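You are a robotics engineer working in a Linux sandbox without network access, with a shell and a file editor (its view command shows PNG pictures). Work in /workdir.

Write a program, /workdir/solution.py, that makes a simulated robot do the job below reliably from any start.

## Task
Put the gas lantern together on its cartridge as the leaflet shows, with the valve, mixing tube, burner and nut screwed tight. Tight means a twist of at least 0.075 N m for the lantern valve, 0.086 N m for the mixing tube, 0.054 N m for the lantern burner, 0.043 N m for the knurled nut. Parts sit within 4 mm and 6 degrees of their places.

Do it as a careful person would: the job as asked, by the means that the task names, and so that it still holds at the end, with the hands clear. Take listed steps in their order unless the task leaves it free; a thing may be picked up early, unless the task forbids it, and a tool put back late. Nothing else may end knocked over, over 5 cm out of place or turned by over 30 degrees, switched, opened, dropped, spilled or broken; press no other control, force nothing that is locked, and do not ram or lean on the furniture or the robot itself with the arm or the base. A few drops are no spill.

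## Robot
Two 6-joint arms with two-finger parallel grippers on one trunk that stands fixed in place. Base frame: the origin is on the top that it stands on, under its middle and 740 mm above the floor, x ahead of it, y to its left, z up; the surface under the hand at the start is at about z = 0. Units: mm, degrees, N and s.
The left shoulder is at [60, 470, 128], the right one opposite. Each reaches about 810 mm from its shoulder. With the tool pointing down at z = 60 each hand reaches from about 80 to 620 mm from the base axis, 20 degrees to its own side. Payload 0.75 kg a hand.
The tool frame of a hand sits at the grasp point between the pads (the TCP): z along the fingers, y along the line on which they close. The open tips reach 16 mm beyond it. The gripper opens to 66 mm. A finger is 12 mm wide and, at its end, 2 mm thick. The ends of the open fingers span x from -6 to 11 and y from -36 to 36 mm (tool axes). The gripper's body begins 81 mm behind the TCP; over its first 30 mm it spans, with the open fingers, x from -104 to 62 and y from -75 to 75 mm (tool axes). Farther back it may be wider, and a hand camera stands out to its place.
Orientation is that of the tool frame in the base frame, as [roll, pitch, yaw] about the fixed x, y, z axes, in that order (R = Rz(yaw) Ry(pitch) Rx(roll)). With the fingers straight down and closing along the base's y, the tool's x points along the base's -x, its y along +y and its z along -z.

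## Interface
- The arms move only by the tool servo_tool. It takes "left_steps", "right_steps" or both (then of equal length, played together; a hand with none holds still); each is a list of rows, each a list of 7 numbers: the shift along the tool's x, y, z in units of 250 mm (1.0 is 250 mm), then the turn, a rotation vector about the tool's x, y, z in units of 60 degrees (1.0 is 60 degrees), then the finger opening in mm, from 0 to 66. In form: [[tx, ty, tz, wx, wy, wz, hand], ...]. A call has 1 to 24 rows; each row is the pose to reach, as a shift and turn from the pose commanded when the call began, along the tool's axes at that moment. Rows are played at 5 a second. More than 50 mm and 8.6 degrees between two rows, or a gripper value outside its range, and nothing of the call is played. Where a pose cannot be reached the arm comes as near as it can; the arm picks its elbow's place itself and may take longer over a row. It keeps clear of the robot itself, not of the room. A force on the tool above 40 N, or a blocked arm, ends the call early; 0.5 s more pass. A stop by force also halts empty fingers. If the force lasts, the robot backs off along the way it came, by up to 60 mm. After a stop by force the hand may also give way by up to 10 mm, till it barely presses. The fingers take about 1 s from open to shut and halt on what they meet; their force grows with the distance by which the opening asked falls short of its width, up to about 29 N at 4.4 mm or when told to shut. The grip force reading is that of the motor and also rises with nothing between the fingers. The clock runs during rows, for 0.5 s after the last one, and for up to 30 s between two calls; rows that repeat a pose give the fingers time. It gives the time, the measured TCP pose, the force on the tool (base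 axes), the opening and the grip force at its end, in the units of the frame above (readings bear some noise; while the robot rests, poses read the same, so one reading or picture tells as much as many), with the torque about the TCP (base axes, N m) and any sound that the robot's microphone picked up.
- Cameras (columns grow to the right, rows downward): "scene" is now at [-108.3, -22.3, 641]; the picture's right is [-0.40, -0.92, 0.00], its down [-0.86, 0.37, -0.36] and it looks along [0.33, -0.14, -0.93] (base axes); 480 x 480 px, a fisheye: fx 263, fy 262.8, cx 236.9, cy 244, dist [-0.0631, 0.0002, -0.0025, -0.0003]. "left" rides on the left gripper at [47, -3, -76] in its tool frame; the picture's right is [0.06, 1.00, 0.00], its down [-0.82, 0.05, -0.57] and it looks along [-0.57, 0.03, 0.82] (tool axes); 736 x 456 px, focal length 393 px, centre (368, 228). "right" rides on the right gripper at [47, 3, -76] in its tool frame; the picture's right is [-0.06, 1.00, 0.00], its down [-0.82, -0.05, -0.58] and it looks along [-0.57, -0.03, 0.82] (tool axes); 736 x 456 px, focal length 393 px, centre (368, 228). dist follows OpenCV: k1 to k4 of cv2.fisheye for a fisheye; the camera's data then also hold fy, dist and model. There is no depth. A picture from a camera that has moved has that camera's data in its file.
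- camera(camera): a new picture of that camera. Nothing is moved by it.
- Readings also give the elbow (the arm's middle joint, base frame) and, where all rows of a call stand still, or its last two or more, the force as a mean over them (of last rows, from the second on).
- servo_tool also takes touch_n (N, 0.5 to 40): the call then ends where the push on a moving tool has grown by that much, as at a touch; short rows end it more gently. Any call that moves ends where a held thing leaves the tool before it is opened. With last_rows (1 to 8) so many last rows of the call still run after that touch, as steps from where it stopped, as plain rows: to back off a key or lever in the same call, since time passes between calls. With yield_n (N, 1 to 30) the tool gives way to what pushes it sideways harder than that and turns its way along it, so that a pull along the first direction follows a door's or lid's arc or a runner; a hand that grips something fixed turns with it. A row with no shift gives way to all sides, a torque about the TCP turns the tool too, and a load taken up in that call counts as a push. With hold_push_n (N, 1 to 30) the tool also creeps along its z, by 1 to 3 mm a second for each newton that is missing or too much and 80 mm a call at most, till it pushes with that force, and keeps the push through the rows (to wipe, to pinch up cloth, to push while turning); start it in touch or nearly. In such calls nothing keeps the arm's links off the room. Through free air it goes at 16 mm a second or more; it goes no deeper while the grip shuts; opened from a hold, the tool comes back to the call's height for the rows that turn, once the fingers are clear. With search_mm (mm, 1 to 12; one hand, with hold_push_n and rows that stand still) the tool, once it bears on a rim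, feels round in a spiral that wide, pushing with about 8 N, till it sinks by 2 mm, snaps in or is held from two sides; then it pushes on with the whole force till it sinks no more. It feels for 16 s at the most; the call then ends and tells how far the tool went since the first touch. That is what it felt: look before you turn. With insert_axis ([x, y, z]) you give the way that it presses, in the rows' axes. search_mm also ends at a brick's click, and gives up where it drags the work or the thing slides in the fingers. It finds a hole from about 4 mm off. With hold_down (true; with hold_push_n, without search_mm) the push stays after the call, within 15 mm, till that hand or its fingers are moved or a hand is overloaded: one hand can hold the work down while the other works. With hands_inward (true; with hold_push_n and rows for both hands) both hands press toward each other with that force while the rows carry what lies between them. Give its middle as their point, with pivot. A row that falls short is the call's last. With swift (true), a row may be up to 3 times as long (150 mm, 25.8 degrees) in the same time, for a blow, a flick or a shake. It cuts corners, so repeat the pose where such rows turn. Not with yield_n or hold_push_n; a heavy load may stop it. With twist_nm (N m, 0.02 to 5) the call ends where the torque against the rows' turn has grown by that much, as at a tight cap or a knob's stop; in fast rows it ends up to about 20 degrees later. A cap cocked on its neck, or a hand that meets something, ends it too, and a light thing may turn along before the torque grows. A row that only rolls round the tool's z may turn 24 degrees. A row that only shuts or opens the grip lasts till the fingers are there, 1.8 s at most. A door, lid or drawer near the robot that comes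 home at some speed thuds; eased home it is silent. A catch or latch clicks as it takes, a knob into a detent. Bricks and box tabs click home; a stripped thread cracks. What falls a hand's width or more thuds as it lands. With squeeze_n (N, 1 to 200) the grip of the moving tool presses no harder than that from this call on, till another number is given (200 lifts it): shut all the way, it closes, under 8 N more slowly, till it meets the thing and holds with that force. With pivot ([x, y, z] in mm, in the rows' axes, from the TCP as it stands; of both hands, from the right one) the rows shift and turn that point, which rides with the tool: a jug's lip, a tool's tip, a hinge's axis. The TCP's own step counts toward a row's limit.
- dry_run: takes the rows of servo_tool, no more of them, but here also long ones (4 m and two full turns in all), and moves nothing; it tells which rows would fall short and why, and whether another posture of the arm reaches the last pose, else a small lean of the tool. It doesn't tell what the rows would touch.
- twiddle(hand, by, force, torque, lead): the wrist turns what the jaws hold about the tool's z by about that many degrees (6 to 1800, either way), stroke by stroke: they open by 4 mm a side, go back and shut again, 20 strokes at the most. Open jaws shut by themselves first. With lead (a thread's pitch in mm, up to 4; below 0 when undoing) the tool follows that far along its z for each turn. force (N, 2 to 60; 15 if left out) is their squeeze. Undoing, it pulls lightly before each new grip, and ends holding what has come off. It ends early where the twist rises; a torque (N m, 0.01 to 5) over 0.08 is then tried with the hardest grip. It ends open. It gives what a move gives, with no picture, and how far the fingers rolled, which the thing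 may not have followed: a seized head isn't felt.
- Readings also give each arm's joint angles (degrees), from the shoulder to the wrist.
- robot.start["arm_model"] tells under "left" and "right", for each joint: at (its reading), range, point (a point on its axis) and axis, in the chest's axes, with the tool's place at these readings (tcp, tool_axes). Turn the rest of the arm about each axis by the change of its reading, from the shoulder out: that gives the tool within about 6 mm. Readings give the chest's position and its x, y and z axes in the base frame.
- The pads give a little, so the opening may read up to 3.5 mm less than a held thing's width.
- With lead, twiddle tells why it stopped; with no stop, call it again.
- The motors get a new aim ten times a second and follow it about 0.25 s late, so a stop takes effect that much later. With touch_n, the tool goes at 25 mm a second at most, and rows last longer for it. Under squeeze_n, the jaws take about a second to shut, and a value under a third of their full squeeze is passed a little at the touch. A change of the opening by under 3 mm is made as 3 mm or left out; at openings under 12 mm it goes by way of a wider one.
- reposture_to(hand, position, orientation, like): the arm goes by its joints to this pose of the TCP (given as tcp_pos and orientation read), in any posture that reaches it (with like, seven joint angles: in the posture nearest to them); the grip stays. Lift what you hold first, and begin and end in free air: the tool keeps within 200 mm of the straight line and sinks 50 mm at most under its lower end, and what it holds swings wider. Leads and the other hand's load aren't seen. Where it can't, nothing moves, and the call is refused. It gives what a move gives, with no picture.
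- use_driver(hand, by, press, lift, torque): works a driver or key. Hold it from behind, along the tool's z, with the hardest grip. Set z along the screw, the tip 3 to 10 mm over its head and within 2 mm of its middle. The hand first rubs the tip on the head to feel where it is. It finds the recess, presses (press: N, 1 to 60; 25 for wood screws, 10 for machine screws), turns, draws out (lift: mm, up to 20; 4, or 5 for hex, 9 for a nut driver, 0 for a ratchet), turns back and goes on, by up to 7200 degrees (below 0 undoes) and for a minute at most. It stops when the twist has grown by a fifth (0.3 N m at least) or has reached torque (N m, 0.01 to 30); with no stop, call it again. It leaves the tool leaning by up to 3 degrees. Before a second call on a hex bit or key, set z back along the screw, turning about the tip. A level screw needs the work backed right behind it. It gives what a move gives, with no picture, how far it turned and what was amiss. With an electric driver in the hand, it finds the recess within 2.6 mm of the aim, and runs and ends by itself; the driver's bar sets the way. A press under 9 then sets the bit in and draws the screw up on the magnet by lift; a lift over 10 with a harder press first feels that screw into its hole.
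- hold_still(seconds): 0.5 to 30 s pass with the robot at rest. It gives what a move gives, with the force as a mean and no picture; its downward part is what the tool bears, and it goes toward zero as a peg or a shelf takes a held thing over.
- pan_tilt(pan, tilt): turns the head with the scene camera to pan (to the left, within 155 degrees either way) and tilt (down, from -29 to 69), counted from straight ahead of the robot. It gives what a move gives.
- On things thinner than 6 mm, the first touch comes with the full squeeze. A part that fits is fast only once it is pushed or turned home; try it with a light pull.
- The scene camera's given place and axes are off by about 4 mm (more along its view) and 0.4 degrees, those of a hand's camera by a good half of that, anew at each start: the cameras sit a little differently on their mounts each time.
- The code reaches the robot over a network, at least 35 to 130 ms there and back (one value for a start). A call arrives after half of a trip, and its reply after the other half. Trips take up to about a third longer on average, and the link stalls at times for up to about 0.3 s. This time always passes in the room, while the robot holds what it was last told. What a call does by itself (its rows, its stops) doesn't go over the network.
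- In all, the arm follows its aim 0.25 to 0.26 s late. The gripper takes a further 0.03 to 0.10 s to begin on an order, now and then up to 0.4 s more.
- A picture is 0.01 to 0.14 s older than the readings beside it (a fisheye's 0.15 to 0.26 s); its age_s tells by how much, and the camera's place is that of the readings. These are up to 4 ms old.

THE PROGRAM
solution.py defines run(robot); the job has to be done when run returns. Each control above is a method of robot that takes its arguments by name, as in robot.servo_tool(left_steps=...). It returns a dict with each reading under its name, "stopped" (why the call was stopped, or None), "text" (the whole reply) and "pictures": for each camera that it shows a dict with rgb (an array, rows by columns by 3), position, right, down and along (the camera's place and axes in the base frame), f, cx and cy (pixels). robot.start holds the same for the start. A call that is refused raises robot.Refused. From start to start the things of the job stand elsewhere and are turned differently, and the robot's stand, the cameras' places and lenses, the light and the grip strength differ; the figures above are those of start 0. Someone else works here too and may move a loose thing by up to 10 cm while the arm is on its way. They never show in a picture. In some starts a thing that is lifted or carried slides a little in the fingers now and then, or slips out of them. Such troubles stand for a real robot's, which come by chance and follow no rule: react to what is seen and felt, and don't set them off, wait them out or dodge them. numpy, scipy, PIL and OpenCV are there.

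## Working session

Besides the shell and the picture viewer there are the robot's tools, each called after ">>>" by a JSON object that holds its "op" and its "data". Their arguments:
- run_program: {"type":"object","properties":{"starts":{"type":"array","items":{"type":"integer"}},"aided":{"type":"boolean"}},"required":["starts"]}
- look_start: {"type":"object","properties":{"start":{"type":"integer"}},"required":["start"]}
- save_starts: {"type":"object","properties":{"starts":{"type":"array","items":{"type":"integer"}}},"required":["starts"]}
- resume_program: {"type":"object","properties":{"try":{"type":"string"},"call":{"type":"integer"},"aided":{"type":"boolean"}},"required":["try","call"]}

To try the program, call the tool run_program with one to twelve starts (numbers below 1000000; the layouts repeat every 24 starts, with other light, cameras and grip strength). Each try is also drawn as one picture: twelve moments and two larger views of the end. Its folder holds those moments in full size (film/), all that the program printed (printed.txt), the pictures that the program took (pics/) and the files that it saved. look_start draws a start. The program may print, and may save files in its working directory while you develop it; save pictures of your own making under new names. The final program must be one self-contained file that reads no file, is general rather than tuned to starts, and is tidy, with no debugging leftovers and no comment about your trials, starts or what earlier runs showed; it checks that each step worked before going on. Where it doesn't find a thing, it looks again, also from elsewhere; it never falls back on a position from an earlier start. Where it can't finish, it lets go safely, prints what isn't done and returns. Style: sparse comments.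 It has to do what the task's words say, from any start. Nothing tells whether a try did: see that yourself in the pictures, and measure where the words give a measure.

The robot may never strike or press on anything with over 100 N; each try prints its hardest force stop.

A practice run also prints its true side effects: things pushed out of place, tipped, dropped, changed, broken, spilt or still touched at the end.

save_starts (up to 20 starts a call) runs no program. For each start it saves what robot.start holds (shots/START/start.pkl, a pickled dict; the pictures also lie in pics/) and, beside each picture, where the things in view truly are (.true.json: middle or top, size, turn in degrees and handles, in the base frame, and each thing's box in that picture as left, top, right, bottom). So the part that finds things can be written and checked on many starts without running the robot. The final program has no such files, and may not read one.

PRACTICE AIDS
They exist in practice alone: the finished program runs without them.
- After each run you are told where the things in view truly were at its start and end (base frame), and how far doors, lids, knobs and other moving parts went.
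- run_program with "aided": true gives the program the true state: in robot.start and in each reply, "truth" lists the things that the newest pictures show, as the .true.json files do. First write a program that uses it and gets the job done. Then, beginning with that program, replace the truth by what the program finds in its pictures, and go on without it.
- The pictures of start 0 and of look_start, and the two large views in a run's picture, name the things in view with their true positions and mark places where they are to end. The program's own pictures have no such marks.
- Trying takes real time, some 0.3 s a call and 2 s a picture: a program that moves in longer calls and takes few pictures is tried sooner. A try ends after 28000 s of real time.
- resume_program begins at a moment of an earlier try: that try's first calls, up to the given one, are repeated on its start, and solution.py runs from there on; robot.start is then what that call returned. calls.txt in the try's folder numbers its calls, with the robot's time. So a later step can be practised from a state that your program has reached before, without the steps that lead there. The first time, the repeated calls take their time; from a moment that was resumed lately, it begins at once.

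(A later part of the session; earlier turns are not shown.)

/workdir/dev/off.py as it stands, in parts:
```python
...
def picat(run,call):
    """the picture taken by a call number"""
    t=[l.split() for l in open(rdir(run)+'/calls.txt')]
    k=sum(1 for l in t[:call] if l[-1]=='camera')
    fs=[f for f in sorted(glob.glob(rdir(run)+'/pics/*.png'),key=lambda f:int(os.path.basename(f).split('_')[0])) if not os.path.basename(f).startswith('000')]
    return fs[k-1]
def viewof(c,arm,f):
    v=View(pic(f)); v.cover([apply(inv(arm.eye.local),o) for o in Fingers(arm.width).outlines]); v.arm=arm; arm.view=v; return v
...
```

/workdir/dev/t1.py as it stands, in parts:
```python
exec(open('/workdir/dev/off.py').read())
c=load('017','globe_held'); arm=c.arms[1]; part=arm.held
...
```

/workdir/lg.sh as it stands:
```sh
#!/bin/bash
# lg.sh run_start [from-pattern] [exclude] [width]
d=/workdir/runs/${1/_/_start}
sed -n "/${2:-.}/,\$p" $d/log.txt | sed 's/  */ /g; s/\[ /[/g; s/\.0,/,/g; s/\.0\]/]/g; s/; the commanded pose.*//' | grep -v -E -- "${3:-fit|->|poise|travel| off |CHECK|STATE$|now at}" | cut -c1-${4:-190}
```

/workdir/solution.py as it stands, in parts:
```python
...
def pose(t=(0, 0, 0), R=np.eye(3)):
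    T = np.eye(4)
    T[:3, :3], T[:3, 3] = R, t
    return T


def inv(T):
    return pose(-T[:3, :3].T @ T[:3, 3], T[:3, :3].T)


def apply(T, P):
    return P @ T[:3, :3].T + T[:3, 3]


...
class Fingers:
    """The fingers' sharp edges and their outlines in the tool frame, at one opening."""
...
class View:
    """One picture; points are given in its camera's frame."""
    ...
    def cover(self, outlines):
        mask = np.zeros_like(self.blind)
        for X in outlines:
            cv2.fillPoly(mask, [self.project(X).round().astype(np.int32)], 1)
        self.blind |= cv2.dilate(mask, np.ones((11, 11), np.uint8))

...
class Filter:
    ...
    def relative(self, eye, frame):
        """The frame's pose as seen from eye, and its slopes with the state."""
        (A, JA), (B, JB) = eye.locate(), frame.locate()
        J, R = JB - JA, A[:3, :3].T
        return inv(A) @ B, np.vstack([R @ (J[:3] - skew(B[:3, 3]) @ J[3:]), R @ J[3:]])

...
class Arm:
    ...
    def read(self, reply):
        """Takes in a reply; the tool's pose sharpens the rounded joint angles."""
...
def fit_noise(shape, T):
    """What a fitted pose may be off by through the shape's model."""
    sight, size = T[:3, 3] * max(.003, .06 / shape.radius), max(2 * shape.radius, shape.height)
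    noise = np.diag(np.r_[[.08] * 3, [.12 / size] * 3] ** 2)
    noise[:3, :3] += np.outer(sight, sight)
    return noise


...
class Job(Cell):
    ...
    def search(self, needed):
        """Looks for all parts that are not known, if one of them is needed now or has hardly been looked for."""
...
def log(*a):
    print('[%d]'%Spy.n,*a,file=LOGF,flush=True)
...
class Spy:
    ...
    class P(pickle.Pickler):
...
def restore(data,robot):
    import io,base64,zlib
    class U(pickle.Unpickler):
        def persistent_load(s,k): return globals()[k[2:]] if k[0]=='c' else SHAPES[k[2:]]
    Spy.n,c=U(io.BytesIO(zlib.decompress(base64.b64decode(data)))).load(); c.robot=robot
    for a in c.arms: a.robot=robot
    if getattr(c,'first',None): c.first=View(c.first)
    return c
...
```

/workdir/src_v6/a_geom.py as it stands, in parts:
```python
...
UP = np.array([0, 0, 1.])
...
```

```bash
cd /workdir && ./lg.sh 047_48 'plan globe' 'poise|travel| off |CHECK|STATE$|now at|fit|->' 170 | sed -n 1,75p
```

```text
[435] plan globe 37.2 right [30. 36.46 76.55] 
[439] hover miss [-0.05 -0.14 1.68]
[440] down miss [0.85 0.75 0.54]
[444] closed [-0.64 0.57 -0.44] width 58.4
[447] held [41.41 -0.51 84.9 ] [-29.34 0.23] width 58.4 T([255, -325] z[32, 133] y-88.0 t0 @447)
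[447] vantage 0.90 [-23.24 -97.16 0. ] 0
[449] vantage True True foot [-22.89 -98.57 273.52] lag1 0.2 q6 -1.9 Mz -0.04 w 58.4 in [41.89 -0.59 84.83] [-29.46 0.33] T([146, -100] z[263, 365] y-48.0 t2 @449)
[456] gate foot [0.9 1.8 181.45] lag1 -0.1 q6 -2.4 Mz -0.01 w 58.4
[463] gate foot [0.87 1.07 128.58] lag1 1.2 q6 -2.4 Mz -0.06 w 58.4
[470] gate foot [0.52 1.93 128.59] lag1 1.1 q6 -2.9 Mz -0.09 w 58.4
[477] gate foot [1.71 1.29 128.57] lag1 1.2 q6 -2.9 Mz -0.04 w 58.4
[484] gate foot [-0.28 1.01 128.63] lag1 1.2 q6 -2.6 Mz -0.04 w 58.4
[491] gate foot [1.51 2.34 128.84] lag1 1.1 q6 -2.5 Mz -0.01 w 58.4
[498] gate foot [-0.35 0.46 128.73] lag1 1.1 q6 -2.0 Mz 0.02 w 58.4
[505] gate foot [0.51 2.78 129.01] lag1 1.1 q6 -2.3 Mz 0.02 w 58.4
[512] gate foot [0.69 -0.59 128.5 ] lag1 1.3 q6 -2.8 Mz 0.0 w 58.4
[519] gate foot [2.84 3.83 129.41] lag1 1.2 q6 -3.1 Mz 0.01 w 58.4
[526] gate foot [-0.2 0.32 128.23] lag1 1.1 q6 -2.4 Mz -0.03 w 58.4
[533] gate foot [0.86 5.38 129.77] lag1 1.3 q6 -2.7 Mz 0.03 w 58.4
[540] gate foot [0.49 -0.77 128.24] lag1 1.0 q6 -2.7 Mz -0.05 w 58.6
[547] gate foot [0.28 2.83 128.61] lag1 1.0 q6 -2.4 Mz 0.08 w 58.6
[554] gate foot [1.59 0.48 128.24] lag1 1.1 q6 -3.7 Mz -0.07 w 58.4
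[555] TROUBLE globe it does not go on < assemble mount lower w [42, 58.6]
[556] truth T([171, -1] z[119, 220] y-48.0 t1 @556) T([178, 0] z[0, 95] y-88.0 t0 @556)
[557] vantage 0.90 [-23.24 -97.16 0. ] 0
[559] vantage False True foot [-19.02 -98.4 272.81] lag1 -1.6 q6 -2.4 Mz -0.01 w 58.4 in [41.9 -0.57 84.83] [-29.45 0.32] T([150, -97] z[264, 364] y-48.0 t1 @559)
[568] gate foot [0.03 2.19 184.19] lag1 0.2 q6 -2.6 Mz -0.03 w 58.4
[575] gate foot [0.52 0.58 131.33] lag1 1.6 q6 -2.4 Mz 0.09 w 58.4
[582] gate foot [0.1 -0.63 130.51] lag1 1.5 q6 -2.1 Mz 0.04 w 58.4
[589] gate foot [1.2 1.44 131.23] lag1 1.5 q6 -2.5 Mz -0.03 w 58.6
[596] gate foot [-0. 0.16 130.29] lag1 1.5 q6 -1.3 Mz 0.07 w 58.4
[603] gate foot [1.67 4.43 130.76] lag1 1.1 q6 -2.4 Mz 0.03 w 58.6
[610] gate foot [0.47 -1.69 129.1 ] lag1 1.3 q6 -2.5 Mz 0.04 w 58.4
[617] gate foot [1.41 3.43 129.94] lag1 1.4 q6 -2.1 Mz -0.02 w 58.4
[624] gate foot [0.07 -1.9 128.59] lag1 1.1 q6 -2.6 Mz -0.06 w 58.4
[631] gate foot [1.56 3.58 129.25] lag1 1.2 q6 -2.9 Mz -0.01 w 58.6
[638] gate foot [-0.11 -1.62 127.49] lag1 1.0 q6 -1.9 Mz 0.06 w 58.6
[644] gate foot [1.32 6.22 128.89] lag1 0.8 q6 -2.5 Mz -0.01 w 58.6
[651] gate foot [-0.7 -1.8 123.13] lag1 0.4 q6 -2.5 Mz 0.0 w 58.6
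[658] gate foot [-3.45 6.19 128.67] lag1 0.9 q6 -1.6 Mz 0.02 w 58.4
[665] gate foot [1.57 -1.43 122.76] lag1 0.6 q6 -2.8 Mz 0.05 w 58.4
[666] TROUBLE globe it does not go on < assemble mount lower w [42, 58.4]
[667] truth T([175, -3] z[125, 226] y-47.0 t1 @667) T([178, 0] z[0, 95] y-88.0 t0 @667)
[668] vantage 0.90 [-23.24 -97.16 0. ] 0
[670] vantage True True foot [-18.85 -98.47 272.21] lag1 -1.6 q6 -2.6 Mz -0.04 w 58.4 in [43.62 -0.22 89.43] [-28.8 0.09] T([150, -98] z[272, 373] y-48.0 t1 @670)
[679] gate foot [0.96 0.67 182.8 ] lag1 0.1 q6 -2.5 Mz 0.02 w 58.4
[683] gate foot [0.81 -0.29 119.36] lag1 0.2 q6 -2.2 Mz 0.03 w 58.4
[685] rests foot [0.81 -0.05 119.36] lag1 0.4 q6 -2.2 Mz 0.0 w 58.4
[689] inspect [0.56 1.26 0.51] [-0.23 -0.26] T([170, 1] z[119, 219] y-48.0 t0 @689) T([178, 0] z[0, 95] y-88.0 t0 @689)
[689] plan shield 39.4 right [15. 78.56 76.64] 
[693] hover miss [0.89 0.78 1.58]
[694] down miss [0.8 0.69 1.04]
[699] closed [0.87 0.44 0.95] width 20.6
[702] held [4.39 0.06 22.95] [-14.82 -0.05] width 20.4 T([125, -141] z[36, 50] y-90.0 t0 @702)
[702] vantage 1.07 [-57.4 3.37 0. ] 0
[704] vantage True True foot [-58.67 3.09 273.69] lag1 0.1 q6 4.7 Mz 0.0 w 20.4 in [4.48 0.05 22.92] [-15.03 0.06] T([111, 3] z[273, 287] y-92.0 t0 @704)
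[710] gate foot [-0.02 1.4 257.34] lag1 0.6 q6 -2.6 Mz -0.01 w 20.4
[715] gate foot [-0.05 1.4 252.5 ] lag1 0.2 q6 -2.9 Mz -0.01 w 20.4
[719] rests foot [0.46 0.26 219.77] lag1 0.1 q6 -2.7 Mz 0.02 w 20.4
[723] inspect [0.18 0.11 0.95] [-0.1 0.02] T([170, 0] z[219, 233] y-92.0 t0 @723) T([178, 0] z[0, 95] y-88.0 t0 @723)
[723] plan hood 34.6 right [15. 134.09 76.61] 
[727] hover miss [0.72 1.03 0.84]
[728] down miss [0.34 0.73 0.2 ]
[734] closed [-0.29 -0.34 -0.16] width 34.9
[737] held [5.96 -0.05 31.68] [-14.84 0.24] width 34.9 T([154, -320] z[37, 62] y-77.0 t0 @737)
[737] vantage 0.67 [107.48 -46.48 0. ] 0
[739] vantage True True foot [108.63 -47.33 271.43] lag1 -0.0 q6 -17.6 Mz -0.01 w 34.0 in [6.07 0.03 32.22] [-14.72 0.09] T([278, -48] z[271, 296] y-147.0 t0 @739)
[744] gate foot [0.5 3.2 249.88] lag1 -0.2 q6 -2.8 Mz 0.02 w 34.0
[748] rests foot [0.6 1.17 224.32] lag1 0.2 q6 -2.7 Mz 0.0 w 34.0
[752] inspect [0.27 0.27 0.33] [-0.17 -0.2 ] T([170, 1] z[224, 249] y-147.0 t0 @752) T([178, 0] z[0, 95] y-88.0 t0 @752)
[752] plan nut 34.4 right [15. 98.41 76.61] 
[756] hover miss [-0.51 1.94 0.95]
[757] down miss [-0.84 2.23 1.49]
[764] closed [-0.1 -0.3 1.54] width 25.0
[767] held [2.75 0.01 23.47] [-14.35 0.07] width 25.0 T([13, -186] z[37, 57] y-110.0 t0 @767)
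```

```bash
cd /workdir && ./lg.sh 047_52 'plan globe' 'poise|travel| off |CHECK|STATE$|now at|fit|->' 170 | sed -n 1,45p
```

```text
[524] plan globe 30.5 right [30. 117.51 76.25] 
[529] hover miss [3.75 5.67 2.9 ]
[532] down miss [0.29 1.35 -0.09]
[538] closed [0.47 0.16 -0.5 ] width 58.5
[541] held [42.67 0.05 83.62] [-29.73 -0.09] width 58.5 T([202, -353] z[32, 133] y-99.0 t1 @541)
[541] vantage 0.90 [-23.75 -97.04 0. ] 0
[543] vantage True True foot [-20.66 -99.05 272.27] lag1 0.0 q6 -3.5 Mz 0.03 w 58.5 in [42.79 0.04 83.59] [-29.77 -0.08] T([150, -99] z[272, 373] y-139.0 t1 @543)
[552] gate foot [0.98 0.36 183.86] lag1 0.2 q6 -3.1 Mz 0.01 w 58.5
[559] gate foot [0.83 0.77 125.25] lag1 0.8 q6 -2.8 Mz -0.02 w 58.4
[563] gate foot [0.53 0.06 125.46] lag1 0.8 q6 -2.8 Mz 0.03 w 58.4
[570] gate foot [1.57 0.18 125.12] lag1 0.9 q6 -2.9 Mz -0.04 w 58.4
[577] gate foot [-0.05 0.33 125.1 ] lag1 0.9 q6 -2.9 Mz 0.0 w 58.4
[583] gate foot [1.44 0.94 125.56] lag1 0.9 q6 -3.1 Mz -0.03 w 58.4
[590] gate foot [-0.2 -0.77 125.13] lag1 1.0 q6 -2.6 Mz -0.07 w 58.4
[596] gate foot [-0.26 2.73 130.73] lag1 1.5 q6 -1.9 Mz 0.08 w 58.4
[601] gate foot [1.13 -1.14 125.17] lag1 0.9 q6 -3.0 Mz 0.0 w 58.4
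[608] gate foot [4.61 4.31 131.04] lag1 1.2 q6 -3.5 Mz -0.05 w 58.4
[615] gate foot [-1.01 -1.13 124.89] lag1 0.8 q6 -2.3 Mz 0.03 w 58.4
[622] gate foot [2.24 5.88 130.67] lag1 1.2 q6 -2.7 Mz -0.04 w 58.4
[629] gate foot [0.44 -2.03 125.2 ] lag1 0.7 q6 -3.2 Mz -0.05 w 58.5
[636] gate foot [-1.64 3.34 130.57] lag1 1.4 q6 -1.7 Mz 0.07 w 58.4
[643] gate foot [1.2 -0.88 125.08] lag1 0.8 q6 -3.1 Mz -0.06 w 58.4
[644] TROUBLE globe it does not go on < assemble mount lower w [16, 58.4]
[645] truth T([172, -1] z[124, 224] y-138.0 t0 @645) T([179, -1] z[0, 95] y-89.0 t0 @645)
[646] vantage 0.90 [-23.75 -97.04 0. ] 0
[648] vantage True True foot [-17.48 -97.68 270.86] lag1 -1.4 q6 -3.6 Mz 0.01 w 58.4 in [45.49 0.09 86.61] [-30.37 -0.09] T([152, -97] z[269, 370] y-138.0 t1 @648)
[657] gate foot [-0.1 0.69 183.46] lag1 0.2 q6 -2.9 Mz -0.05 w 58.4
[662] gate foot [0.73 -0.57 120.74] lag1 0.4 q6 -3.1 Mz -0.04 w 58.4
[664] rests foot [0.66 -0.22 120.32] lag1 0.5 q6 -3.1 Mz -0.03 w 58.4
[668] inspect [0.11 -0.32 0.74] [-0.04 0.11] T([171, -1] z[119, 219] y-138.0 t0 @668) T([179, -1] z[0, 95] y-89.0 t0 @668)
[668] plan shield 40.7 right [15. 75.82 76.31] 
[672] hover miss [0.86 0.53 3.03]
[673] down miss [0.94 0.61 1.48]
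[680] closed [0.62 1.74 0.43] width 20.6
[683] held [5.28 -0.03 21.91] [-15.05 0.03] width 20.6 T([137, -147] z[37, 51] y-88.0 t0 @683)
[683] vantage 1.07 [52.65 -23.1 0. ] 0
[685] vantage True True foot [51.65 -23.95 272.83] lag1 0.1 q6 -10.3 Mz -0.03 w 20.6 in [5.28 -0.02 21.88] [-15.13 0.13] T([222, -25] z[272, 286] y-88.0 t0 @685)
[692] gate foot [0.35 1.48 257.62] lag1 0.9 q6 -2.9 Mz -0.01 w 20.6
[699] gate foot [0.18 1.07 251.35] lag1 0.0 q6 -3.2 Mz 0.01 w 20.6
[703] rests foot [0.3 0.14 219.84] lag1 0.4 q6 -3.3 Mz 0.01 w 20.6
[707] inspect [0.51 -0.07 0.82] [-0.13 -0.01] T([171, -1] z[219, 233] y-88.0 t0 @707) T([179, 0] z[0, 95] y-89.0 t0 @707)
[707] plan hood 34.8 right [15. 150.8 76.31] 
[711] hover miss [-1.08 -0.63 -0.03]
[712] down miss [-0.25 0.17 0.2 ]
[716] closed [0.13 -0.12 0.04] width 35.1
```

```bash
cd /workdir && ./lg.sh 047_48 'plan globe' 'poise|travel| off |CHECK|STATE$|now at' 150 | sed -n 1,45p; cat mont.py; ls runs/047_start48/ | head -100 | tr '\n' ' '
```

```text
[435] plan globe 37.2 right [30. 36.46 76.55] 
[437] fit globe score 0.37 n 311 share 0.73 d 234 (0.1s)
[437] fit globe score 0.38 n 311 share 0.73 d 234 (0.0s)
[437] -> globe True surprise 0.8 moved [-0.07 -0.05 -0.05] [0.03 -0.02 0. ]
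[439] fit globe score 0.40 n 411 share 0.78 d 195 (0.1s)
[439] fit globe score 0.40 n 411 share 0.78 d 196 (0.0s)
[439] -> globe True surprise 5.1 moved [0.21 0.26 0.13] [0.04 0.04 -0.02]
[439] hover miss [-0.05 -0.14 1.68]
[440] down miss [0.85 0.75 0.54]
[444] closed [-0.64 0.57 -0.44] width 58.4
[447] fit globe score 0.34 n 397 share 0.58 d 159 (0.2s)
[447] -> globe True surprise 6.4 moved [1.49 0.47 -0.12] [0.57 -0.25 -0. ]
[447] held [41.41 -0.51 84.9 ] [-29.34 0.23] width 58.4 T([255, -325] z[32, 133] y-88.0 t0 @447)
[447] vantage 0.90 [-23.24 -97.16 0. ] 0
[449] fit globe score 0.23 n 393 share 0.57 d 158 (0.2s)
[449] -> globe True surprise 6.4 moved [-0.02 -0.46 -0.17] [-0.14 -0.07 0.01]
[449] fit mantle score 0.49 n 84 share 1.00 d 290 (0.0s)
[449] fit mantle score 0.49 n 85 share 1.00 d 290 (0.0s)
[449] -> mantle True surprise 2.4 moved [0.42 0.25 0.01] [-0.03 0.04 -0. ]
[449] fit burner score 0.44 n 93 share 1.00 d 305 (0.0s)
[449] -> burner True surprise 2.3 moved [0.08 -0.2 -0.06] [0.01 0.02 -0.01]
[449] fit seat score 0.32 n 78 share 0.24 d 346 (0.1s)
[449] vantage True True foot [-22.89 -98.57 273.52] lag1 0.2 q6 -1.9 Mz -0.04 w 58.4 in [41.89 -0.59 84.83] [-29.46 0.33] T([146, -100] z[263, 365] y-
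[453] fit globe score 0.27 n 403 share 0.58 d 155 (0.2s)
[453] -> globe False surprise 44.5 moved [0. 0. 0.] [0. 0. 0.]
[453] fit burner score 0.52 n 89 share 0.65 d 188 (0.1s)
[453] fit burner score 0.52 n 89 share 0.65 d 188 (0.1s)
[453] -> burner True surprise 1.6 moved [-0.03 -0.11 -0.05] [0.03 0.01 0. ]
[453] fit mantle score 0.32 n 29 share 0.19 d 171 (0.1s)
[456] gate foot [0.9 1.8 181.45] lag1 -0.1 q6 -2.4 Mz -0.01 w 58.4
[458] fit mantle score 0.50 n 209 share 1.00 d 118 (0.1s)
[458] fit mantle score 0.50 n 209 share 1.00 d 118 (0.1s)
[458] -> mantle True surprise 7.0 moved [-0.04 0.4 0.01] [-0.07 0.06 -0.01]
[458] fit burner score 0.55 n 211 share 0.92 d 132 (0.1s)
[458] -> burner True surprise 5.7 moved [-0.1 -0.12 -0.11] [0.01 0.04 0. ]
[463] gate foot [0.87 1.07 128.58] lag1 1.2 q6 -2.4 Mz -0.06 w 58.4
[465] fit mantle score 0.55 n 205 share 1.00 d 116 (0.2s)
[465] fit mantle score 0.56 n 206 share 1.00 d 116 (0.1s)
[465] -> mantle True surprise 3.2 moved [0.04 0.2 -0.02] [-0.05 0.03 -0. ]
[465] fit burner score 0.51 n 238 share 1.00 d 129 (0.1s)
[465] -> burner True surprise 2.7 moved [-0.07 -0.1 -0.06] [0.01 0.04 0. ]
[465] fit seat score 0.34 n 166 share 0.26 d 170 (0.1s)
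[470] gate foot [0.52 1.93 128.59] lag1 1.1 q6 -2.9 Mz -0.09 w 58.4
[472] fit mantle score 0.56 n 209 share 1.00 d 116 (0.2s)
[472] fit mantle score 0.55 n 210 share 1.00 d 116 (0.1s)
import sys,cv2,numpy as np,glob
# mont.py run n1 n2 ... -> /tmp/m.jpg (overlay pictures by call number)
d='/workdir/runs/'+sys.argv[1].replace('_','_start'); ims=[]
for n in sys.argv[2:]:
    im=cv2.imread('%s/v%03d.jpg'%(d,int(n)))
    if im is None: print('missing',n); continue
    if len(sys.argv)>3: im=cv2.resize(im,(736,456),interpolation=cv2.INTER_AREA)
    cv2.putText(im,n,(5,20),0,.7,(0,255,0),2); ims.append(im)
if len(ims)>1:
    while len(ims)%2: ims.append(ims[0]*0)
    ims=[np.vstack([np.hstack(ims[i:i+2]) for i in range(0,len(ims),2)])]
cv2.imwrite('/tmp/m.jpg',ims[0],[cv2.IMWRITE_JPEG_QUALITY,92])
calls.txt cp_burner.pkl cp_burner_held.pkl cp_globe.pkl cp_globe_held.pkl cp_guard.pkl cp_guard_held.pkl cp_hood.pkl cp_hood_held.pkl cp_jet.pkl cp_jet_held.pkl cp_mantle.pkl cp_mantle_held.pkl cp_nut.pkl cp_nut_held.pkl cp_seat.pkl cp_seat_held.pkl cp_shield.pkl cp_shield_held.pkl cp_tube.pkl cp_tube_held.pkl cp_valve.pkl cp_valve_held.pkl film film.png log.txt pics poses.txt printed.txt solution.py v005.jpg v007.jpg v009.jpg v011.jpg v014.jpg v016.jpg v018.jpg v020.jpg v022.jpg v025.jpg v027.jpg v029.jpg v031.jpg v034.jpg v036.jpg v038.jpg v041.jpg v043.jpg v056.jpg v058.jpg v061.jpg v067.jpg v074.jpg v088.jpg v100.jpg v124.jpg v127.jpg v129.jpg v140.jpg v142.jpg v145.jpg v151.jpg v156.jpg v158.jpg v160.jpg v168.jpg v170.jpg v173.jpg v177.jpg v182.jpg v187.jpg v189.jpg v191.jpg v199.jpg v201.jpg v204.jpg v208.jpg v212.jpg v219.jpg v233.jpg v245.jpg v270.jpg v273.jpg v275.jpg v286.jpg v288.jpg v291.jpg v297.jpg v304.jpg v317.jpg v328.jpg v362.jpg v365.jpg v367.jpg v378.jpg v380.jpg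 v383.jpg v389.jpg v396.jpg v399.jpg 
```

```bash
cd /workdir && python3 mont.py 047_48 447 449 453 670
```

```text
(no output)
```

View /tmp/m.jpg

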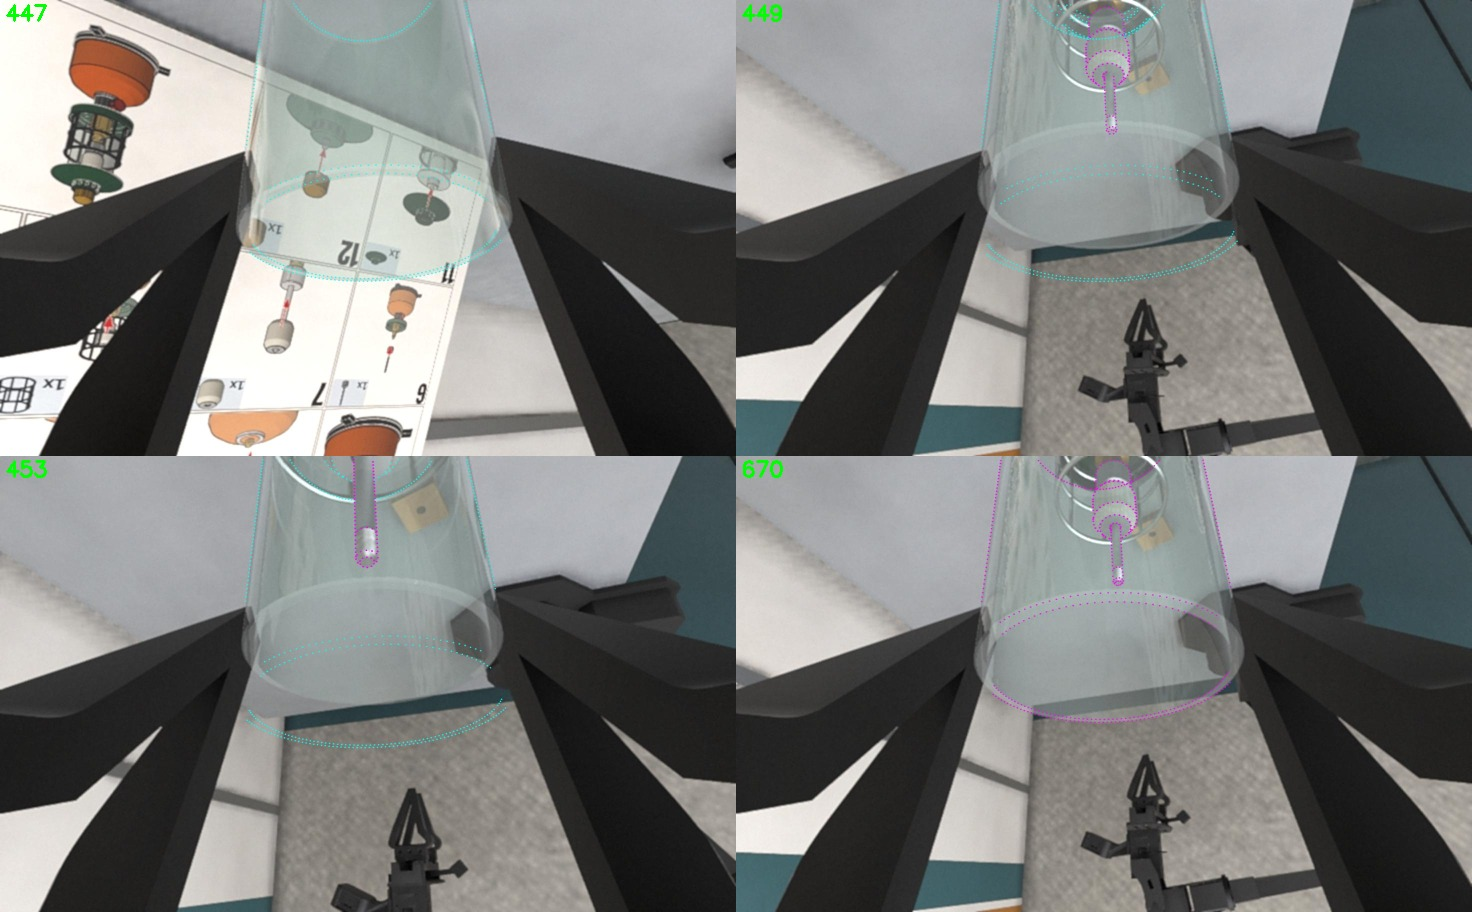

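```bash
cd /workdir && cat dev/mk.py; ls runs/047_start48/pics | sed -n 1,12p; sed -n 445,452p runs/047_start48/calls.txt | cut -c1-200; cat runs/047_start48/pics/$(ls runs/047_start48/pics | grep json | grep -v true | sed -n 10p); nproc; ls dev
```

```text
import sys,zlib,base64
# usage: mk.py run_dir tag  -> dev/cp.py with CP data; prints call number
import pickletools,pickle,io
d=open('%s/cp_%s.pkl'%(sys.argv[1],sys.argv[2]),'rb').read()
open('dev/cp.py','w').write("CP=%r\n"%base64.b64encode(zlib.compress(d)).decode())
print([l for l in open(sys.argv[1]+'/log.txt') if 'CHECKPOINT '+sys.argv[2] in l])
000_left.json
000_left.png
000_right.json
000_right.png
000_scene.json
000_scene.png
004_scene.json
004_scene.png
007_left.json
007_left.png
009_left.json
009_left.png
445 939.0 s servo_tool
446 940.6 s servo_tool
447 940.7 s camera
448 945.5 s servo_tool
449 945.5 s camera
450 947.3 s servo_tool
451 950.1 s servo_tool
452 953.7 s servo_tool
{"position": [249.1, -62.8, 287.2], "right": [-0.6505, -0.7595, 0.0029], "down": [-0.6338, 0.5447, 0.5491], "along": [-0.4187, 0.3554, -0.8358], "f": 392.8, "cx": 368.0, "cy": 228.0, "age_s": 0.045}2
ba.pkl
ba.py
ba2.py
base0.py
bav.py
cal1.py
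cal2.py
chk1.py
chk2.py
cp.py
e1.py
e2.py
e3.py
e4.py
e5.py
e6.py
ed.py
fing.py
geo.py
k1.py
k2.py
k3.py
k4.py
k5.py
kin0.py
miss.py
mk.py
off.py
shapes.py
sheet.py
t1.py
t2.py
t3.py
t4.py
t5.py
t6.py
t7.py
t8.py
t9.py
t_col.py
t_leaf.py
t_leaf2.py
t_leaf3.py
t_scene.py
t_scene2.py
turns.py
vis0.py
vis1.py
x1.py
x10.py
x11.py
x12.py
x13.py
x2.py
x3.py
x4.py
x5.py
x6.py
x7.py
x8.py
x9.py
```

```bash
cd /workdir && cat dev/off.py; cat > dev/t10.py <<'EOF'
import os,sys,re,glob,json,zlib,base64
os.chdir('/tmp'); sys.path.insert(0,'/workdir')
import numpy as np
from PIL import Image
import solution as S
def load(run,tag):
    return S.restore(base64.b64encode(zlib.compress(open(run+'/cp_%s.pkl'%tag,'rb').read())),None)
def pic(run,n,side):
    fs=glob.glob(run+'/pics/%03d_%s.png'%(n,side))
    if not fs: return None
    d=json.load(open(fs[0][:-3]+'json')); d['rgb']=np.array(Image.open(fs[0]).convert('RGB')); return S.View(d)
if __name__=='__main__':
  for run in sorted(glob.glob('/workdir/runs/038_*')+glob.glob('/workdir/runs/043_*')+glob.glob('/workdir/runs/047_*')):
    if not os.path.exists(run+'/cp_globe_held.pkl'): continue
    try: c=load(run,'globe_held')
    except Exception as e: print(run,e); continue
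    n0=S.Spy.n; arm=[a for a in c.arms if a.held][0]; part=arm.held
    calls=[int(l.split()[0]) for l in open(run+'/calls.txt') if l.strip().endswith('camera')]
    L=open(run+'/log.txt').read()
    for n in [n for n in calls if n>=n0][:3]:
        v=pic(run,n,arm.side)
        if v is None: print('nopic',n); continue
        v.cover([S.apply(S.inv(arm.eye.local),o) for o in S.Fingers(arm.width).outlines]); v.arm=arm
        T,H=c.est.relative(arm.eye,part); noise=S.fit_noise(part.shape,T)
        cov,slack=H@c.est.P@H.T+noise,H[:,part.slot]@part.slack
        row=[]
        for d in (8,4,0,-4,-8,-12,-16):
            G=T@S.pose(d*S.UP)
            f=S._best(c,v,part.shape,[(G,cov+slack@slack.T)])
            row.append('%5.1f:%.2f'%((S.inv(T)@f.T)[2,3],f.score) if f else '   none   ')
        m=re.search(r'\[%d\] vantage \w+ \w+ foot \[(.*?)\].*z\[(\d+)'%n,L)
        print(run[-11:],n,' '.join(row),'est-true %.0f'%(float(m.group(1).split()[2])-float(m.group(2))-.5) if m else '',flush=True)
EOF
python3 dev/t10.py 2>&1 | tail -100
```

```text
import sys,os,glob,json,zlib,base64
os.chdir('/tmp')
exec(''.join(open(f).read() for f in sorted(glob.glob('/workdir/src/[a-y]_*.py')))+open('/workdir/src/z_debug.py').read())
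def rdir(n): return '/workdir/runs/'+n.replace('_','_start')
def load(n,tag): return restore(base64.b64encode(zlib.compress(open(rdir(n)+'/cp_%s.pkl'%tag,'rb').read())),None)
def pic(f):
    j=json.load(open(f[:-4]+'.json')); j['rgb']=cv2.imread(f)[...,::-1]; return j
def sync(arm,p):
    """sets arm.q from a picture's given camera pose"""
    T=View(p).given@inv(arm.eye.rest)
    x=arm.est.x.copy(); arm.est.x[:]=0; q=arm.solve(T); arm.est.x[:]=x; arm.q=q
def shrunk(p,k):
    p=dict(p); p['rgb']=cv2.resize(p['rgb'],None,fx=1/k,fy=1/k,interpolation=cv2.INTER_AREA); p['f']/=k; p['cx']/=k; p['cy']/=k; return p
def over(v,sh,T,z=2,im=None):
    if im is None: im=cv2.resize(v.rgb,None,fx=z,fy=z,interpolation=cv2.INTER_CUBIC)
    X,u,_,seen=v.outline(sh,T,4)
    for x in (u[seen]+.5)*z-.5: cv2.circle(im,(int(x[0]*8),int(x[1]*8)),7,(255,0,255),-1,cv2.LINE_AA,3)
    return im
def picat(run,call):
    """the picture taken by a call number"""
    t=[l.split() for l in open(rdir(run)+'/calls.txt')]
    k=sum(1 for l in t[:call] if l[-1]=='camera')
    fs=[f for f in sorted(glob.glob(rdir(run)+'/pics/*.png'),key=lambda f:int(os.path.basename(f).split('_')[0])) if not os.path.basename(f).startswith('000')]
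    return fs[k-1]
def viewof(c,arm,f):
    v=View(pic(f)); v.cover([apply(inv(arm.eye.local),o) for o in Fingers(arm.width).outlines]); v.arm=arm; arm.view=v; return v
def crop(v,im,T,h,r=110,z=1):
    k=im.shape[1]/v.size[0]; u=(v.project(apply(T,h/2*UP))*k).astype(int); r=int(r*k/2)
    return cv2.getRectSubPix(im,(2*r,2*r),(float(u[0]),float(u[1])))
def save(ims,n=4):
    while len(ims)%n: ims.append(ims[0]*0)
    cv2.imwrite('/tmp/m.jpg',np.vstack([np.hstack(ims[i:i+n]) for i in range(0,len(ims),n)])[...,::-1],[cv2.IMWRITE_JPEG_QUALITY,92])
def cpcall(run,tag): return int([l for l in open(rdir(run)+'/log.txt') if l.strip().endswith('CHECKPOINT '+tag)][-1][1:].split(']')[0])
def picof(run,c,arm):
    """the picture whose camera pose matches the arm's readings"""
    want=(arm.chain(arm.q)[0]@arm.eye.rest)[:3,3]
    fs=sorted(glob.glob(rdir(run)+'/pics/*_%s.png'%arm.side))
    d=[np.linalg.norm(np.array(json.load(open(f[:-4]+'.json'))['position'])-want) for f in fs]
    return [f for f,e in zip(fs,d) if e<min(d)+.05][-1]
def upgrade(c):
    c.holder=c.parts['holder']; c.refound=False; c.__dict__.setdefault('first',None)
    for p in c.parts.values(): p.__dict__.setdefault('tried',[]); p.__dict__.setdefault('turned',0.)
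    for a in c.arms: a.calibrated=True; a.__dict__.setdefault('hold',None); a.__dict__.setdefault('taken',None)
    return c
nopic 440
nopic 442
nopic 446
nopic 477
nopic 479
nopic 483
nopic 464
nopic 466
nopic 470
nopic 480
nopic 482
nopic 486
nopic 601
nopic 603
nopic 607
nopic 501
nopic 504
nopic 508
nopic 444
nopic 446
nopic 450
038_start42 481  11.1:0.23   6.0:0.20  -0.1:0.22  -5.8:0.23  -5.0:0.22 -13.5:0.23 -14.5:0.22 
038_start42 483   9.9:0.20   3.2:0.20   2.9:0.20  -3.6:0.22  -5.1:0.21 -11.4:0.19 -16.2:0.20 est-true -0
nopic 487
nopic 425
nopic 427
nopic 431
nopic 607
nopic 609
nopic 613
nopic 434
nopic 436
nopic 440
nopic 439
nopic 441
nopic 445
nopic 434
nopic 436
nopic 440
nopic 489
nopic 491
nopic 495
nopic 480
nopic 482
nopic 486
nopic 487
nopic 489
nopic 493
nopic 544
nopic 546
nopic 550
nopic 448
nopic 450
nopic 454
nopic 463
nopic 465
nopic 469
nopic 454
nopic 456
nopic 460
nopic 547
nopic 549
nopic 553
nopic 491
nopic 493
nopic 497
047_start48 447  12.2:0.14   5.2:0.11  -3.4:0.14  -3.6:0.14  -6.0:0.13 -10.3:0.11 -14.8:0.10 
047_start48 449   8.5:0.12   5.7:0.10  -3.3:0.11  -5.9:0.13  -5.9:0.13 -12.0:0.12 -16.1:0.12 est-true 10
nopic 453
nopic 491
nopic 493
047_start49 497   8.8:0.21   3.9:0.21  -1.1:0.23  -1.0:0.23  -9.2:0.21 -14.2:0.23 -14.1:0.24 
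nopic 478
nopic 480
nopic 484
nopic 453
nopic 455
nopic 459
nopic 541
nopic 543
nopic 547
nopic 472
nopic 474
nopic 478
nopic 499
nopic 501
nopic 505
nopic 531
nopic 533
nopic 537
```

```bash
cd /workdir && cat > dev/t10.py <<'EOF'
exec(open('/workdir/dev/off.py').read())
import re
for d in sorted(glob.glob('/workdir/runs/038_*')+glob.glob('/workdir/runs/043_*')+glob.glob('/workdir/runs/047_*')):
    run=os.path.basename(d).replace('_start','_')
    if not os.path.exists(d+'/cp_globe_held.pkl'): continue
    try: c=load(run,'globe_held')
    except Exception as e: print(run,e); continue
    n0=Spy.n; arm=[a for a in c.arms if a.held][0]; part=arm.held
    calls=[int(l.split()[0]) for l in open(d+'/calls.txt') if l.strip().endswith('camera')]
    L=open(d+'/log.txt').read()
    for n in [n for n in calls if n>=n0][:3]:
        v=viewof(c,arm,picat(run,n))
        T,H=c.est.relative(arm.eye,part); noise=fit_noise(part.shape,T)
        cov,slack=H@c.est.P@H.T+noise,H[:,part.slot]@part.slack
        row=[]
        for z in (8,4,0,-4,-8,-12,-16):
            f=_best(c,v,part.shape,[(T@pose(z*UP),cov+slack@slack.T)])
            row.append('%5.1f:%.2f'%((inv(T)@f.T)[2,3],f.score) if f else '   none   ')
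        m=re.search(r'\[%d\] vantage \w+ \w+ foot \[(.*?)\].*z\[(\d+)'%n,L)
        print(run,n,' '.join(row),'est-true %.0f'%(float(m.group(1).split()[2])-float(m.group(2))-.5) if m else '',flush=True)
EOF
python3 dev/t10.py 2>&1 | tail -100
```

```text
038_25 440  11.4:0.25   0.2:0.43   0.2:0.43   0.2:0.43  -8.1:0.25 -14.0:0.25 -18.2:0.28 
038_25 442   5.7:0.27   0.2:0.48   0.1:0.50   0.1:0.49 -10.9:0.28 -11.1:0.29 -18.1:0.27 est-true 0
038_25 446   4.7:0.30   0.2:0.46   0.1:0.48   0.1:0.47  -7.3:0.27 -12.2:0.25 -17.7:0.28 
038_26 477   7.5:0.27   1.0:0.36  -0.1:0.36  -0.9:0.38  -8.7:0.27 -10.2:0.28 -15.6:0.26 
038_26 479  11.7:0.28   1.8:0.33  -0.2:0.40  -0.7:0.50  -8.8:0.25 -11.7:0.29 -17.4:0.29 est-true 1
038_26 483   7.3:0.28   3.2:0.29  -0.9:0.35  -0.6:0.44  -6.4:0.25 -11.8:0.26 -18.5:0.23 
038_28 464   4.6:0.27   0.8:0.33  -0.0:0.38  -0.0:0.38  -8.0:0.23 -10.1:0.23 -17.5:0.23 
038_28 466   6.4:0.24  -0.4:0.42  -0.4:0.43   0.1:0.47  -8.7:0.27 -13.9:0.28 -13.3:0.26 est-true 0
038_28 470   6.7:0.23   0.7:0.33  -0.2:0.43  -0.2:0.45  -8.7:0.24  -8.8:0.24 -15.6:0.22 
038_30 480   5.3:0.27   0.9:0.31  -0.0:0.37   0.1:0.40 -10.2:0.22 -14.5:0.25 -15.9:0.24 
038_30 482   7.7:0.23  -0.0:0.35  -0.1:0.42   0.1:0.47  -8.5:0.25 -12.8:0.26 -13.2:0.26 est-true -1
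038_30 486   7.9:0.24   0.8:0.35  -0.2:0.44   0.1:0.46  -4.7:0.30  -9.0:0.27 -17.8:0.25 
038_31 601   4.9:0.28   5.0:0.28  -0.0:0.39  -0.0:0.38  -9.0:0.24 -10.0:0.23 -15.7:0.24 
038_31 603   7.7:0.26   0.7:0.35  -0.1:0.45   0.0:0.44  -8.9:0.29 -12.9:0.27 -17.5:0.26 est-true -0
038_31 607   6.0:0.29   3.9:0.28  -0.1:0.40  -0.1:0.39  -7.6:0.26 -14.0:0.24 -17.1:0.26 
038_34 501   5.1:0.32   0.1:0.62   0.1:0.62  -0.1:0.54  -6.1:0.33  -9.3:0.34 -13.0:0.30 
038_34 504  11.1:0.46   4.6:0.43   0.0:0.55  -0.0:0.56  -6.3:0.37 -10.1:0.37 -15.9:0.32 est-true -0
038_34 508   5.8:0.41   0.4:0.48   0.1:0.60   0.1:0.60 -10.0:0.34 -10.2:0.36 -14.0:0.30 
038_37 444   4.8:0.32   0.9:0.39  -0.2:0.47  -0.3:0.46  -8.1:0.25 -13.6:0.26 -18.3:0.27 
038_37 446   7.8:0.28   0.8:0.37  -0.2:0.52  -0.3:0.53  -9.2:0.32  -9.2:0.32 -14.7:0.31 est-true -0
038_37 450   4.7:0.28   0.7:0.36  -0.3:0.49  -0.3:0.49  -5.5:0.33 -10.9:0.29 -18.4:0.28 
038_42 481   4.9:0.32   0.7:0.36  -0.0:0.49  -0.0:0.49  -6.0:0.32 -12.8:0.29 -16.2:0.30 
038_42 483   7.9:0.31  -0.0:0.52  -0.1:0.55  -0.1:0.55  -6.2:0.34 -10.7:0.33 -17.3:0.31 est-true -0
038_42 487   6.2:0.30  -0.0:0.51  -0.1:0.50  -0.1:0.49  -4.0:0.33  -8.5:0.30 -16.4:0.30 
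043_32 425   5.2:0.30   0.8:0.32   0.2:0.37  -0.0:0.41  -7.6:0.26  -9.8:0.26 -15.5:0.26 
043_32 427  11.5:0.29   0.7:0.36   0.0:0.40  -0.1:0.46  -8.0:0.27 -11.7:0.30 -16.8:0.28 est-true 1
043_32 431  11.1:0.25   0.2:0.36   0.1:0.38  -0.0:0.43  -7.9:0.28 -12.9:0.27 -13.4:0.26 
043_33 607   4.5:0.27  -0.1:0.37   0.1:0.41   0.1:0.41  -7.8:0.21  -9.7:0.21 -16.0:0.22 
043_33 609   9.3:0.24   0.1:0.47  -0.0:0.53   0.0:0.53  -8.4:0.28 -12.8:0.27 -19.4:0.25 est-true -0
043_33 613   5.0:0.27   0.8:0.32  -0.1:0.41   0.0:0.41 -10.1:0.27 -10.2:0.26 -16.4:0.23 
043_35 434   8.0:0.27   0.5:0.30  -0.3:0.36  -0.0:0.33  -8.3:0.24 -12.5:0.23 -17.8:0.23 
043_35 436   8.2:0.25  -0.2:0.38  -0.3:0.38   0.1:0.39  -7.9:0.27 -13.0:0.27 -13.5:0.27 est-true 0
043_35 440   7.7:0.25   0.6:0.38  -0.2:0.37   0.1:0.37  -8.7:0.27  -9.3:0.27 -13.6:0.26 
043_38 439   4.9:0.34   1.1:0.40   0.1:0.47   0.1:0.47 -10.3:0.31 -13.3:0.31 -17.1:0.32 
043_38 441   4.8:0.33   1.0:0.40   0.1:0.49  -0.0:0.52 -10.3:0.34 -11.3:0.35 -16.7:0.35 est-true -0
043_38 445   8.1:0.30   1.0:0.38   0.1:0.46   0.1:0.46  -6.9:0.36 -12.2:0.34 -16.1:0.31 
043_39 434   6.9:0.26   0.7:0.32  -0.0:0.44  -0.0:0.44  -7.9:0.25  -9.1:0.25 -16.3:0.23 
043_39 436   5.6:0.25  -0.1:0.36  -0.4:0.44  -0.1:0.52  -8.2:0.28 -12.7:0.28 -18.3:0.26 est-true 0
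043_39 440   4.8:0.28   0.5:0.39  -0.0:0.48  -0.0:0.48  -8.1:0.28  -9.3:0.24 -17.2:0.26 
043_40 489   4.7:0.36   3.7:0.38   0.0:0.44  -0.1:0.46  -4.7:0.29 -10.3:0.28 -18.7:0.30 
043_40 491   5.4:0.32   1.0:0.40  -0.0:0.52  -0.1:0.54  -7.5:0.33 -12.0:0.31 -17.7:0.32 est-true -1
043_40 495   5.1:0.31   4.3:0.33  -0.1:0.49  -0.1:0.49  -5.0:0.37 -10.1:0.33 -15.8:0.31 
043_41 480   4.9:0.30   1.0:0.36   0.2:0.44   0.1:0.45  -6.0:0.28 -14.8:0.27 -18.2:0.27 
043_41 482  11.0:0.30   1.1:0.37   0.0:0.50   0.0:0.50 -10.3:0.30 -10.4:0.31 -15.8:0.31 est-true 0
043_41 486   4.7:0.30   0.1:0.47   0.1:0.47   0.1:0.47  -5.4:0.30 -12.2:0.30 -17.2:0.28 
043_43 487  11.1:0.28   0.8:0.32  -0.1:0.47  -0.1:0.47 -10.2:0.26 -13.0:0.26 -18.3:0.28 
043_43 489   6.9:0.27  -0.0:0.49  -0.1:0.51  -0.1:0.51  -8.6:0.31 -12.9:0.30 -13.1:0.30 est-true -0
043_43 493   8.1:0.27   0.3:0.39  -0.1:0.47  -0.1:0.47  -8.6:0.29  -8.6:0.29 -17.9:0.27 
043_44 544   4.4:0.29   2.4:0.32  -0.1:0.40   0.0:0.40  -8.3:0.24 -13.4:0.24 -17.3:0.26 
043_44 546   7.4:0.26   4.2:0.28  -2.5:0.48  -2.5:0.54  -5.0:0.33 -10.1:0.28 -15.9:0.27 est-true 0
043_44 550   9.8:0.25   1.7:0.26  -2.5:0.48  -2.6:0.45  -4.3:0.35 -10.2:0.30 -15.9:0.26 
043_45 448   4.4:0.31   1.1:0.35   0.0:0.43   0.0:0.42  -7.3:0.28 -12.8:0.27 -16.3:0.27 
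043_45 450   5.9:0.30   0.7:0.44  -0.1:0.51  -0.1:0.51  -8.0:0.30 -12.3:0.30 -12.4:0.31 est-true -0
043_45 454   7.9:0.27  -0.0:0.47  -0.0:0.47  -0.0:0.47  -8.9:0.28  -8.9:0.30 -18.9:0.30 
047_36 463   4.7:0.28   1.4:0.36   0.1:0.42   0.1:0.42  -6.4:0.25 -11.7:0.24 -17.9:0.24 
047_36 465   8.1:0.29   0.2:0.52   0.2:0.52   0.2:0.52  -7.3:0.33 -12.5:0.31 -12.8:0.31 est-true -0
047_36 469   7.3:0.25   0.3:0.43   0.2:0.43   0.1:0.49  -4.6:0.32  -9.9:0.29 -17.5:0.27 
047_44 454   5.1:0.32   5.0:0.32   0.0:0.37   0.2:0.39  -8.1:0.23 -12.3:0.26 -17.1:0.24 
047_44 456   6.3:0.26   0.2:0.47   0.2:0.47   0.1:0.49  -7.6:0.30 -12.2:0.29 -12.5:0.28 est-true -1
047_44 460   6.1:0.26   0.2:0.45   0.2:0.45   0.1:0.45  -9.3:0.29  -9.3:0.29 -15.6:0.26 
047_46 547   8.2:0.19   2.0:0.25  -1.0:0.30  -1.1:0.28  -6.1:0.17 -12.9:0.18 -18.2:0.18 
047_46 549   8.1:0.20  -0.3:0.31  -1.0:0.35  -1.2:0.30  -5.7:0.26 -11.0:0.20 -17.3:0.20 est-true 0
047_46 553   6.4:0.22   2.3:0.24  -1.1:0.37  -1.1:0.37  -3.0:0.26 -13.0:0.19 -18.8:0.21 
047_47 491   8.1:0.21   0.8:0.30   0.0:0.39  -0.1:0.38  -9.2:0.22  -9.2:0.22 -18.4:0.24 
047_47 493   8.4:0.22   0.2:0.46   0.2:0.45   0.2:0.48  -7.4:0.28 -12.7:0.27 -13.3:0.26 est-true -0
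047_47 497   6.0:0.22   0.2:0.38  -0.0:0.40   0.1:0.42  -5.1:0.28 -10.5:0.24 -15.9:0.22 
047_48 447   4.0:0.20   0.4:0.28  -0.3:0.34  -0.3:0.34  -5.6:0.23 -12.7:0.20 -17.6:0.19 
047_48 449   7.9:0.22   7.9:0.22  -0.2:0.22  -5.4:0.23  -9.9:0.41  -9.9:0.39 -13.3:0.26 est-true 10
047_48 453   4.9:0.23   4.8:0.26   3.1:0.26  -5.6:0.22  -9.4:0.30 -10.0:0.29 -10.4:0.28 
047_49 491   9.4:0.32   4.0:0.31  -0.1:0.47  -0.1:0.47  -9.7:0.30 -11.7:0.29 -15.7:0.30 
047_49 493   9.2:0.30  -0.1:0.51  -0.2:0.54  -0.2:0.54  -5.9:0.33 -11.2:0.32 -17.1:0.31 est-true -1
047_49 497   6.4:0.30  -0.1:0.47  -0.2:0.52  -0.2:0.52  -7.5:0.32 -13.3:0.30 -17.2:0.30 
047_50 478   7.2:0.31   1.0:0.36   0.1:0.46  -0.0:0.49  -5.1:0.30 -14.2:0.30 -16.3:0.31 
047_50 480   4.7:0.33   0.0:0.51   0.0:0.51  -0.1:0.54  -9.8:0.33 -14.1:0.33 -14.3:0.33 est-true -0
047_50 484   4.5:0.31   1.1:0.38   0.0:0.46  -0.1:0.47  -9.5:0.31  -8.8:0.29 -17.8:0.29 
047_51 453   4.6:0.29   0.9:0.33   0.0:0.45   0.1:0.44  -8.9:0.25 -14.0:0.25 -18.3:0.26 
047_51 455   7.4:0.27   1.0:0.37   0.1:0.50   0.0:0.53  -8.8:0.30 -14.2:0.30 -14.3:0.30 est-true -0
047_51 459   4.3:0.28   0.0:0.48   0.0:0.48  -0.1:0.48  -9.8:0.27  -9.9:0.27 -17.9:0.26 
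047_52 541   5.8:0.24   1.0:0.34   0.1:0.47   0.1:0.47  -8.6:0.23 -12.9:0.23 -18.8:0.25 
047_52 543   4.5:0.26   0.1:0.46   0.0:0.49   0.0:0.43  -7.1:0.28 -13.4:0.26 -12.5:0.28 est-true -0
047_52 547   7.9:0.24   0.2:0.42   0.0:0.44   0.0:0.44  -9.2:0.26 -10.3:0.25 -16.4:0.24 
047_53 472   4.9:0.27   2.4:0.31  -0.1:0.39  -0.1:0.39  -8.1:0.22 -12.7:0.22 -17.2:0.23 
047_53 474   7.1:0.23   0.8:0.32  -0.2:0.45  -0.0:0.48  -9.7:0.28  -9.4:0.28 -15.1:0.25 est-true -0
047_53 478   7.9:0.22   0.0:0.37  -0.1:0.41   0.1:0.45  -4.9:0.27 -10.7:0.25 -17.5:0.23 
047_54 499   4.8:0.24   3.8:0.24  -0.2:0.35  -0.0:0.33  -8.7:0.20 -12.6:0.22 -18.1:0.22 
047_54 501  12.6:0.26   1.0:0.30  -0.3:0.37   0.2:0.43  -9.8:0.22 -11.8:0.26 -15.8:0.25 est-true -0
047_54 505   6.6:0.22  -0.1:0.29  -0.3:0.34  -0.1:0.34  -5.9:0.25 -12.1:0.25 -18.2:0.22 
047_55 531   5.0:0.24   0.1:0.34   0.0:0.34   0.0:0.35  -8.7:0.20 -14.8:0.20 -16.3:0.21 
047_55 533   5.2:0.24   0.1:0.41  -0.0:0.42  -0.0:0.42  -9.2:0.26  -9.4:0.25 -14.6:0.25 est-true -0
047_55 537   6.5:0.22   0.0:0.35  -0.1:0.37  -0.1:0.37  -9.8:0.23  -9.9:0.23 -16.2:0.22 
```

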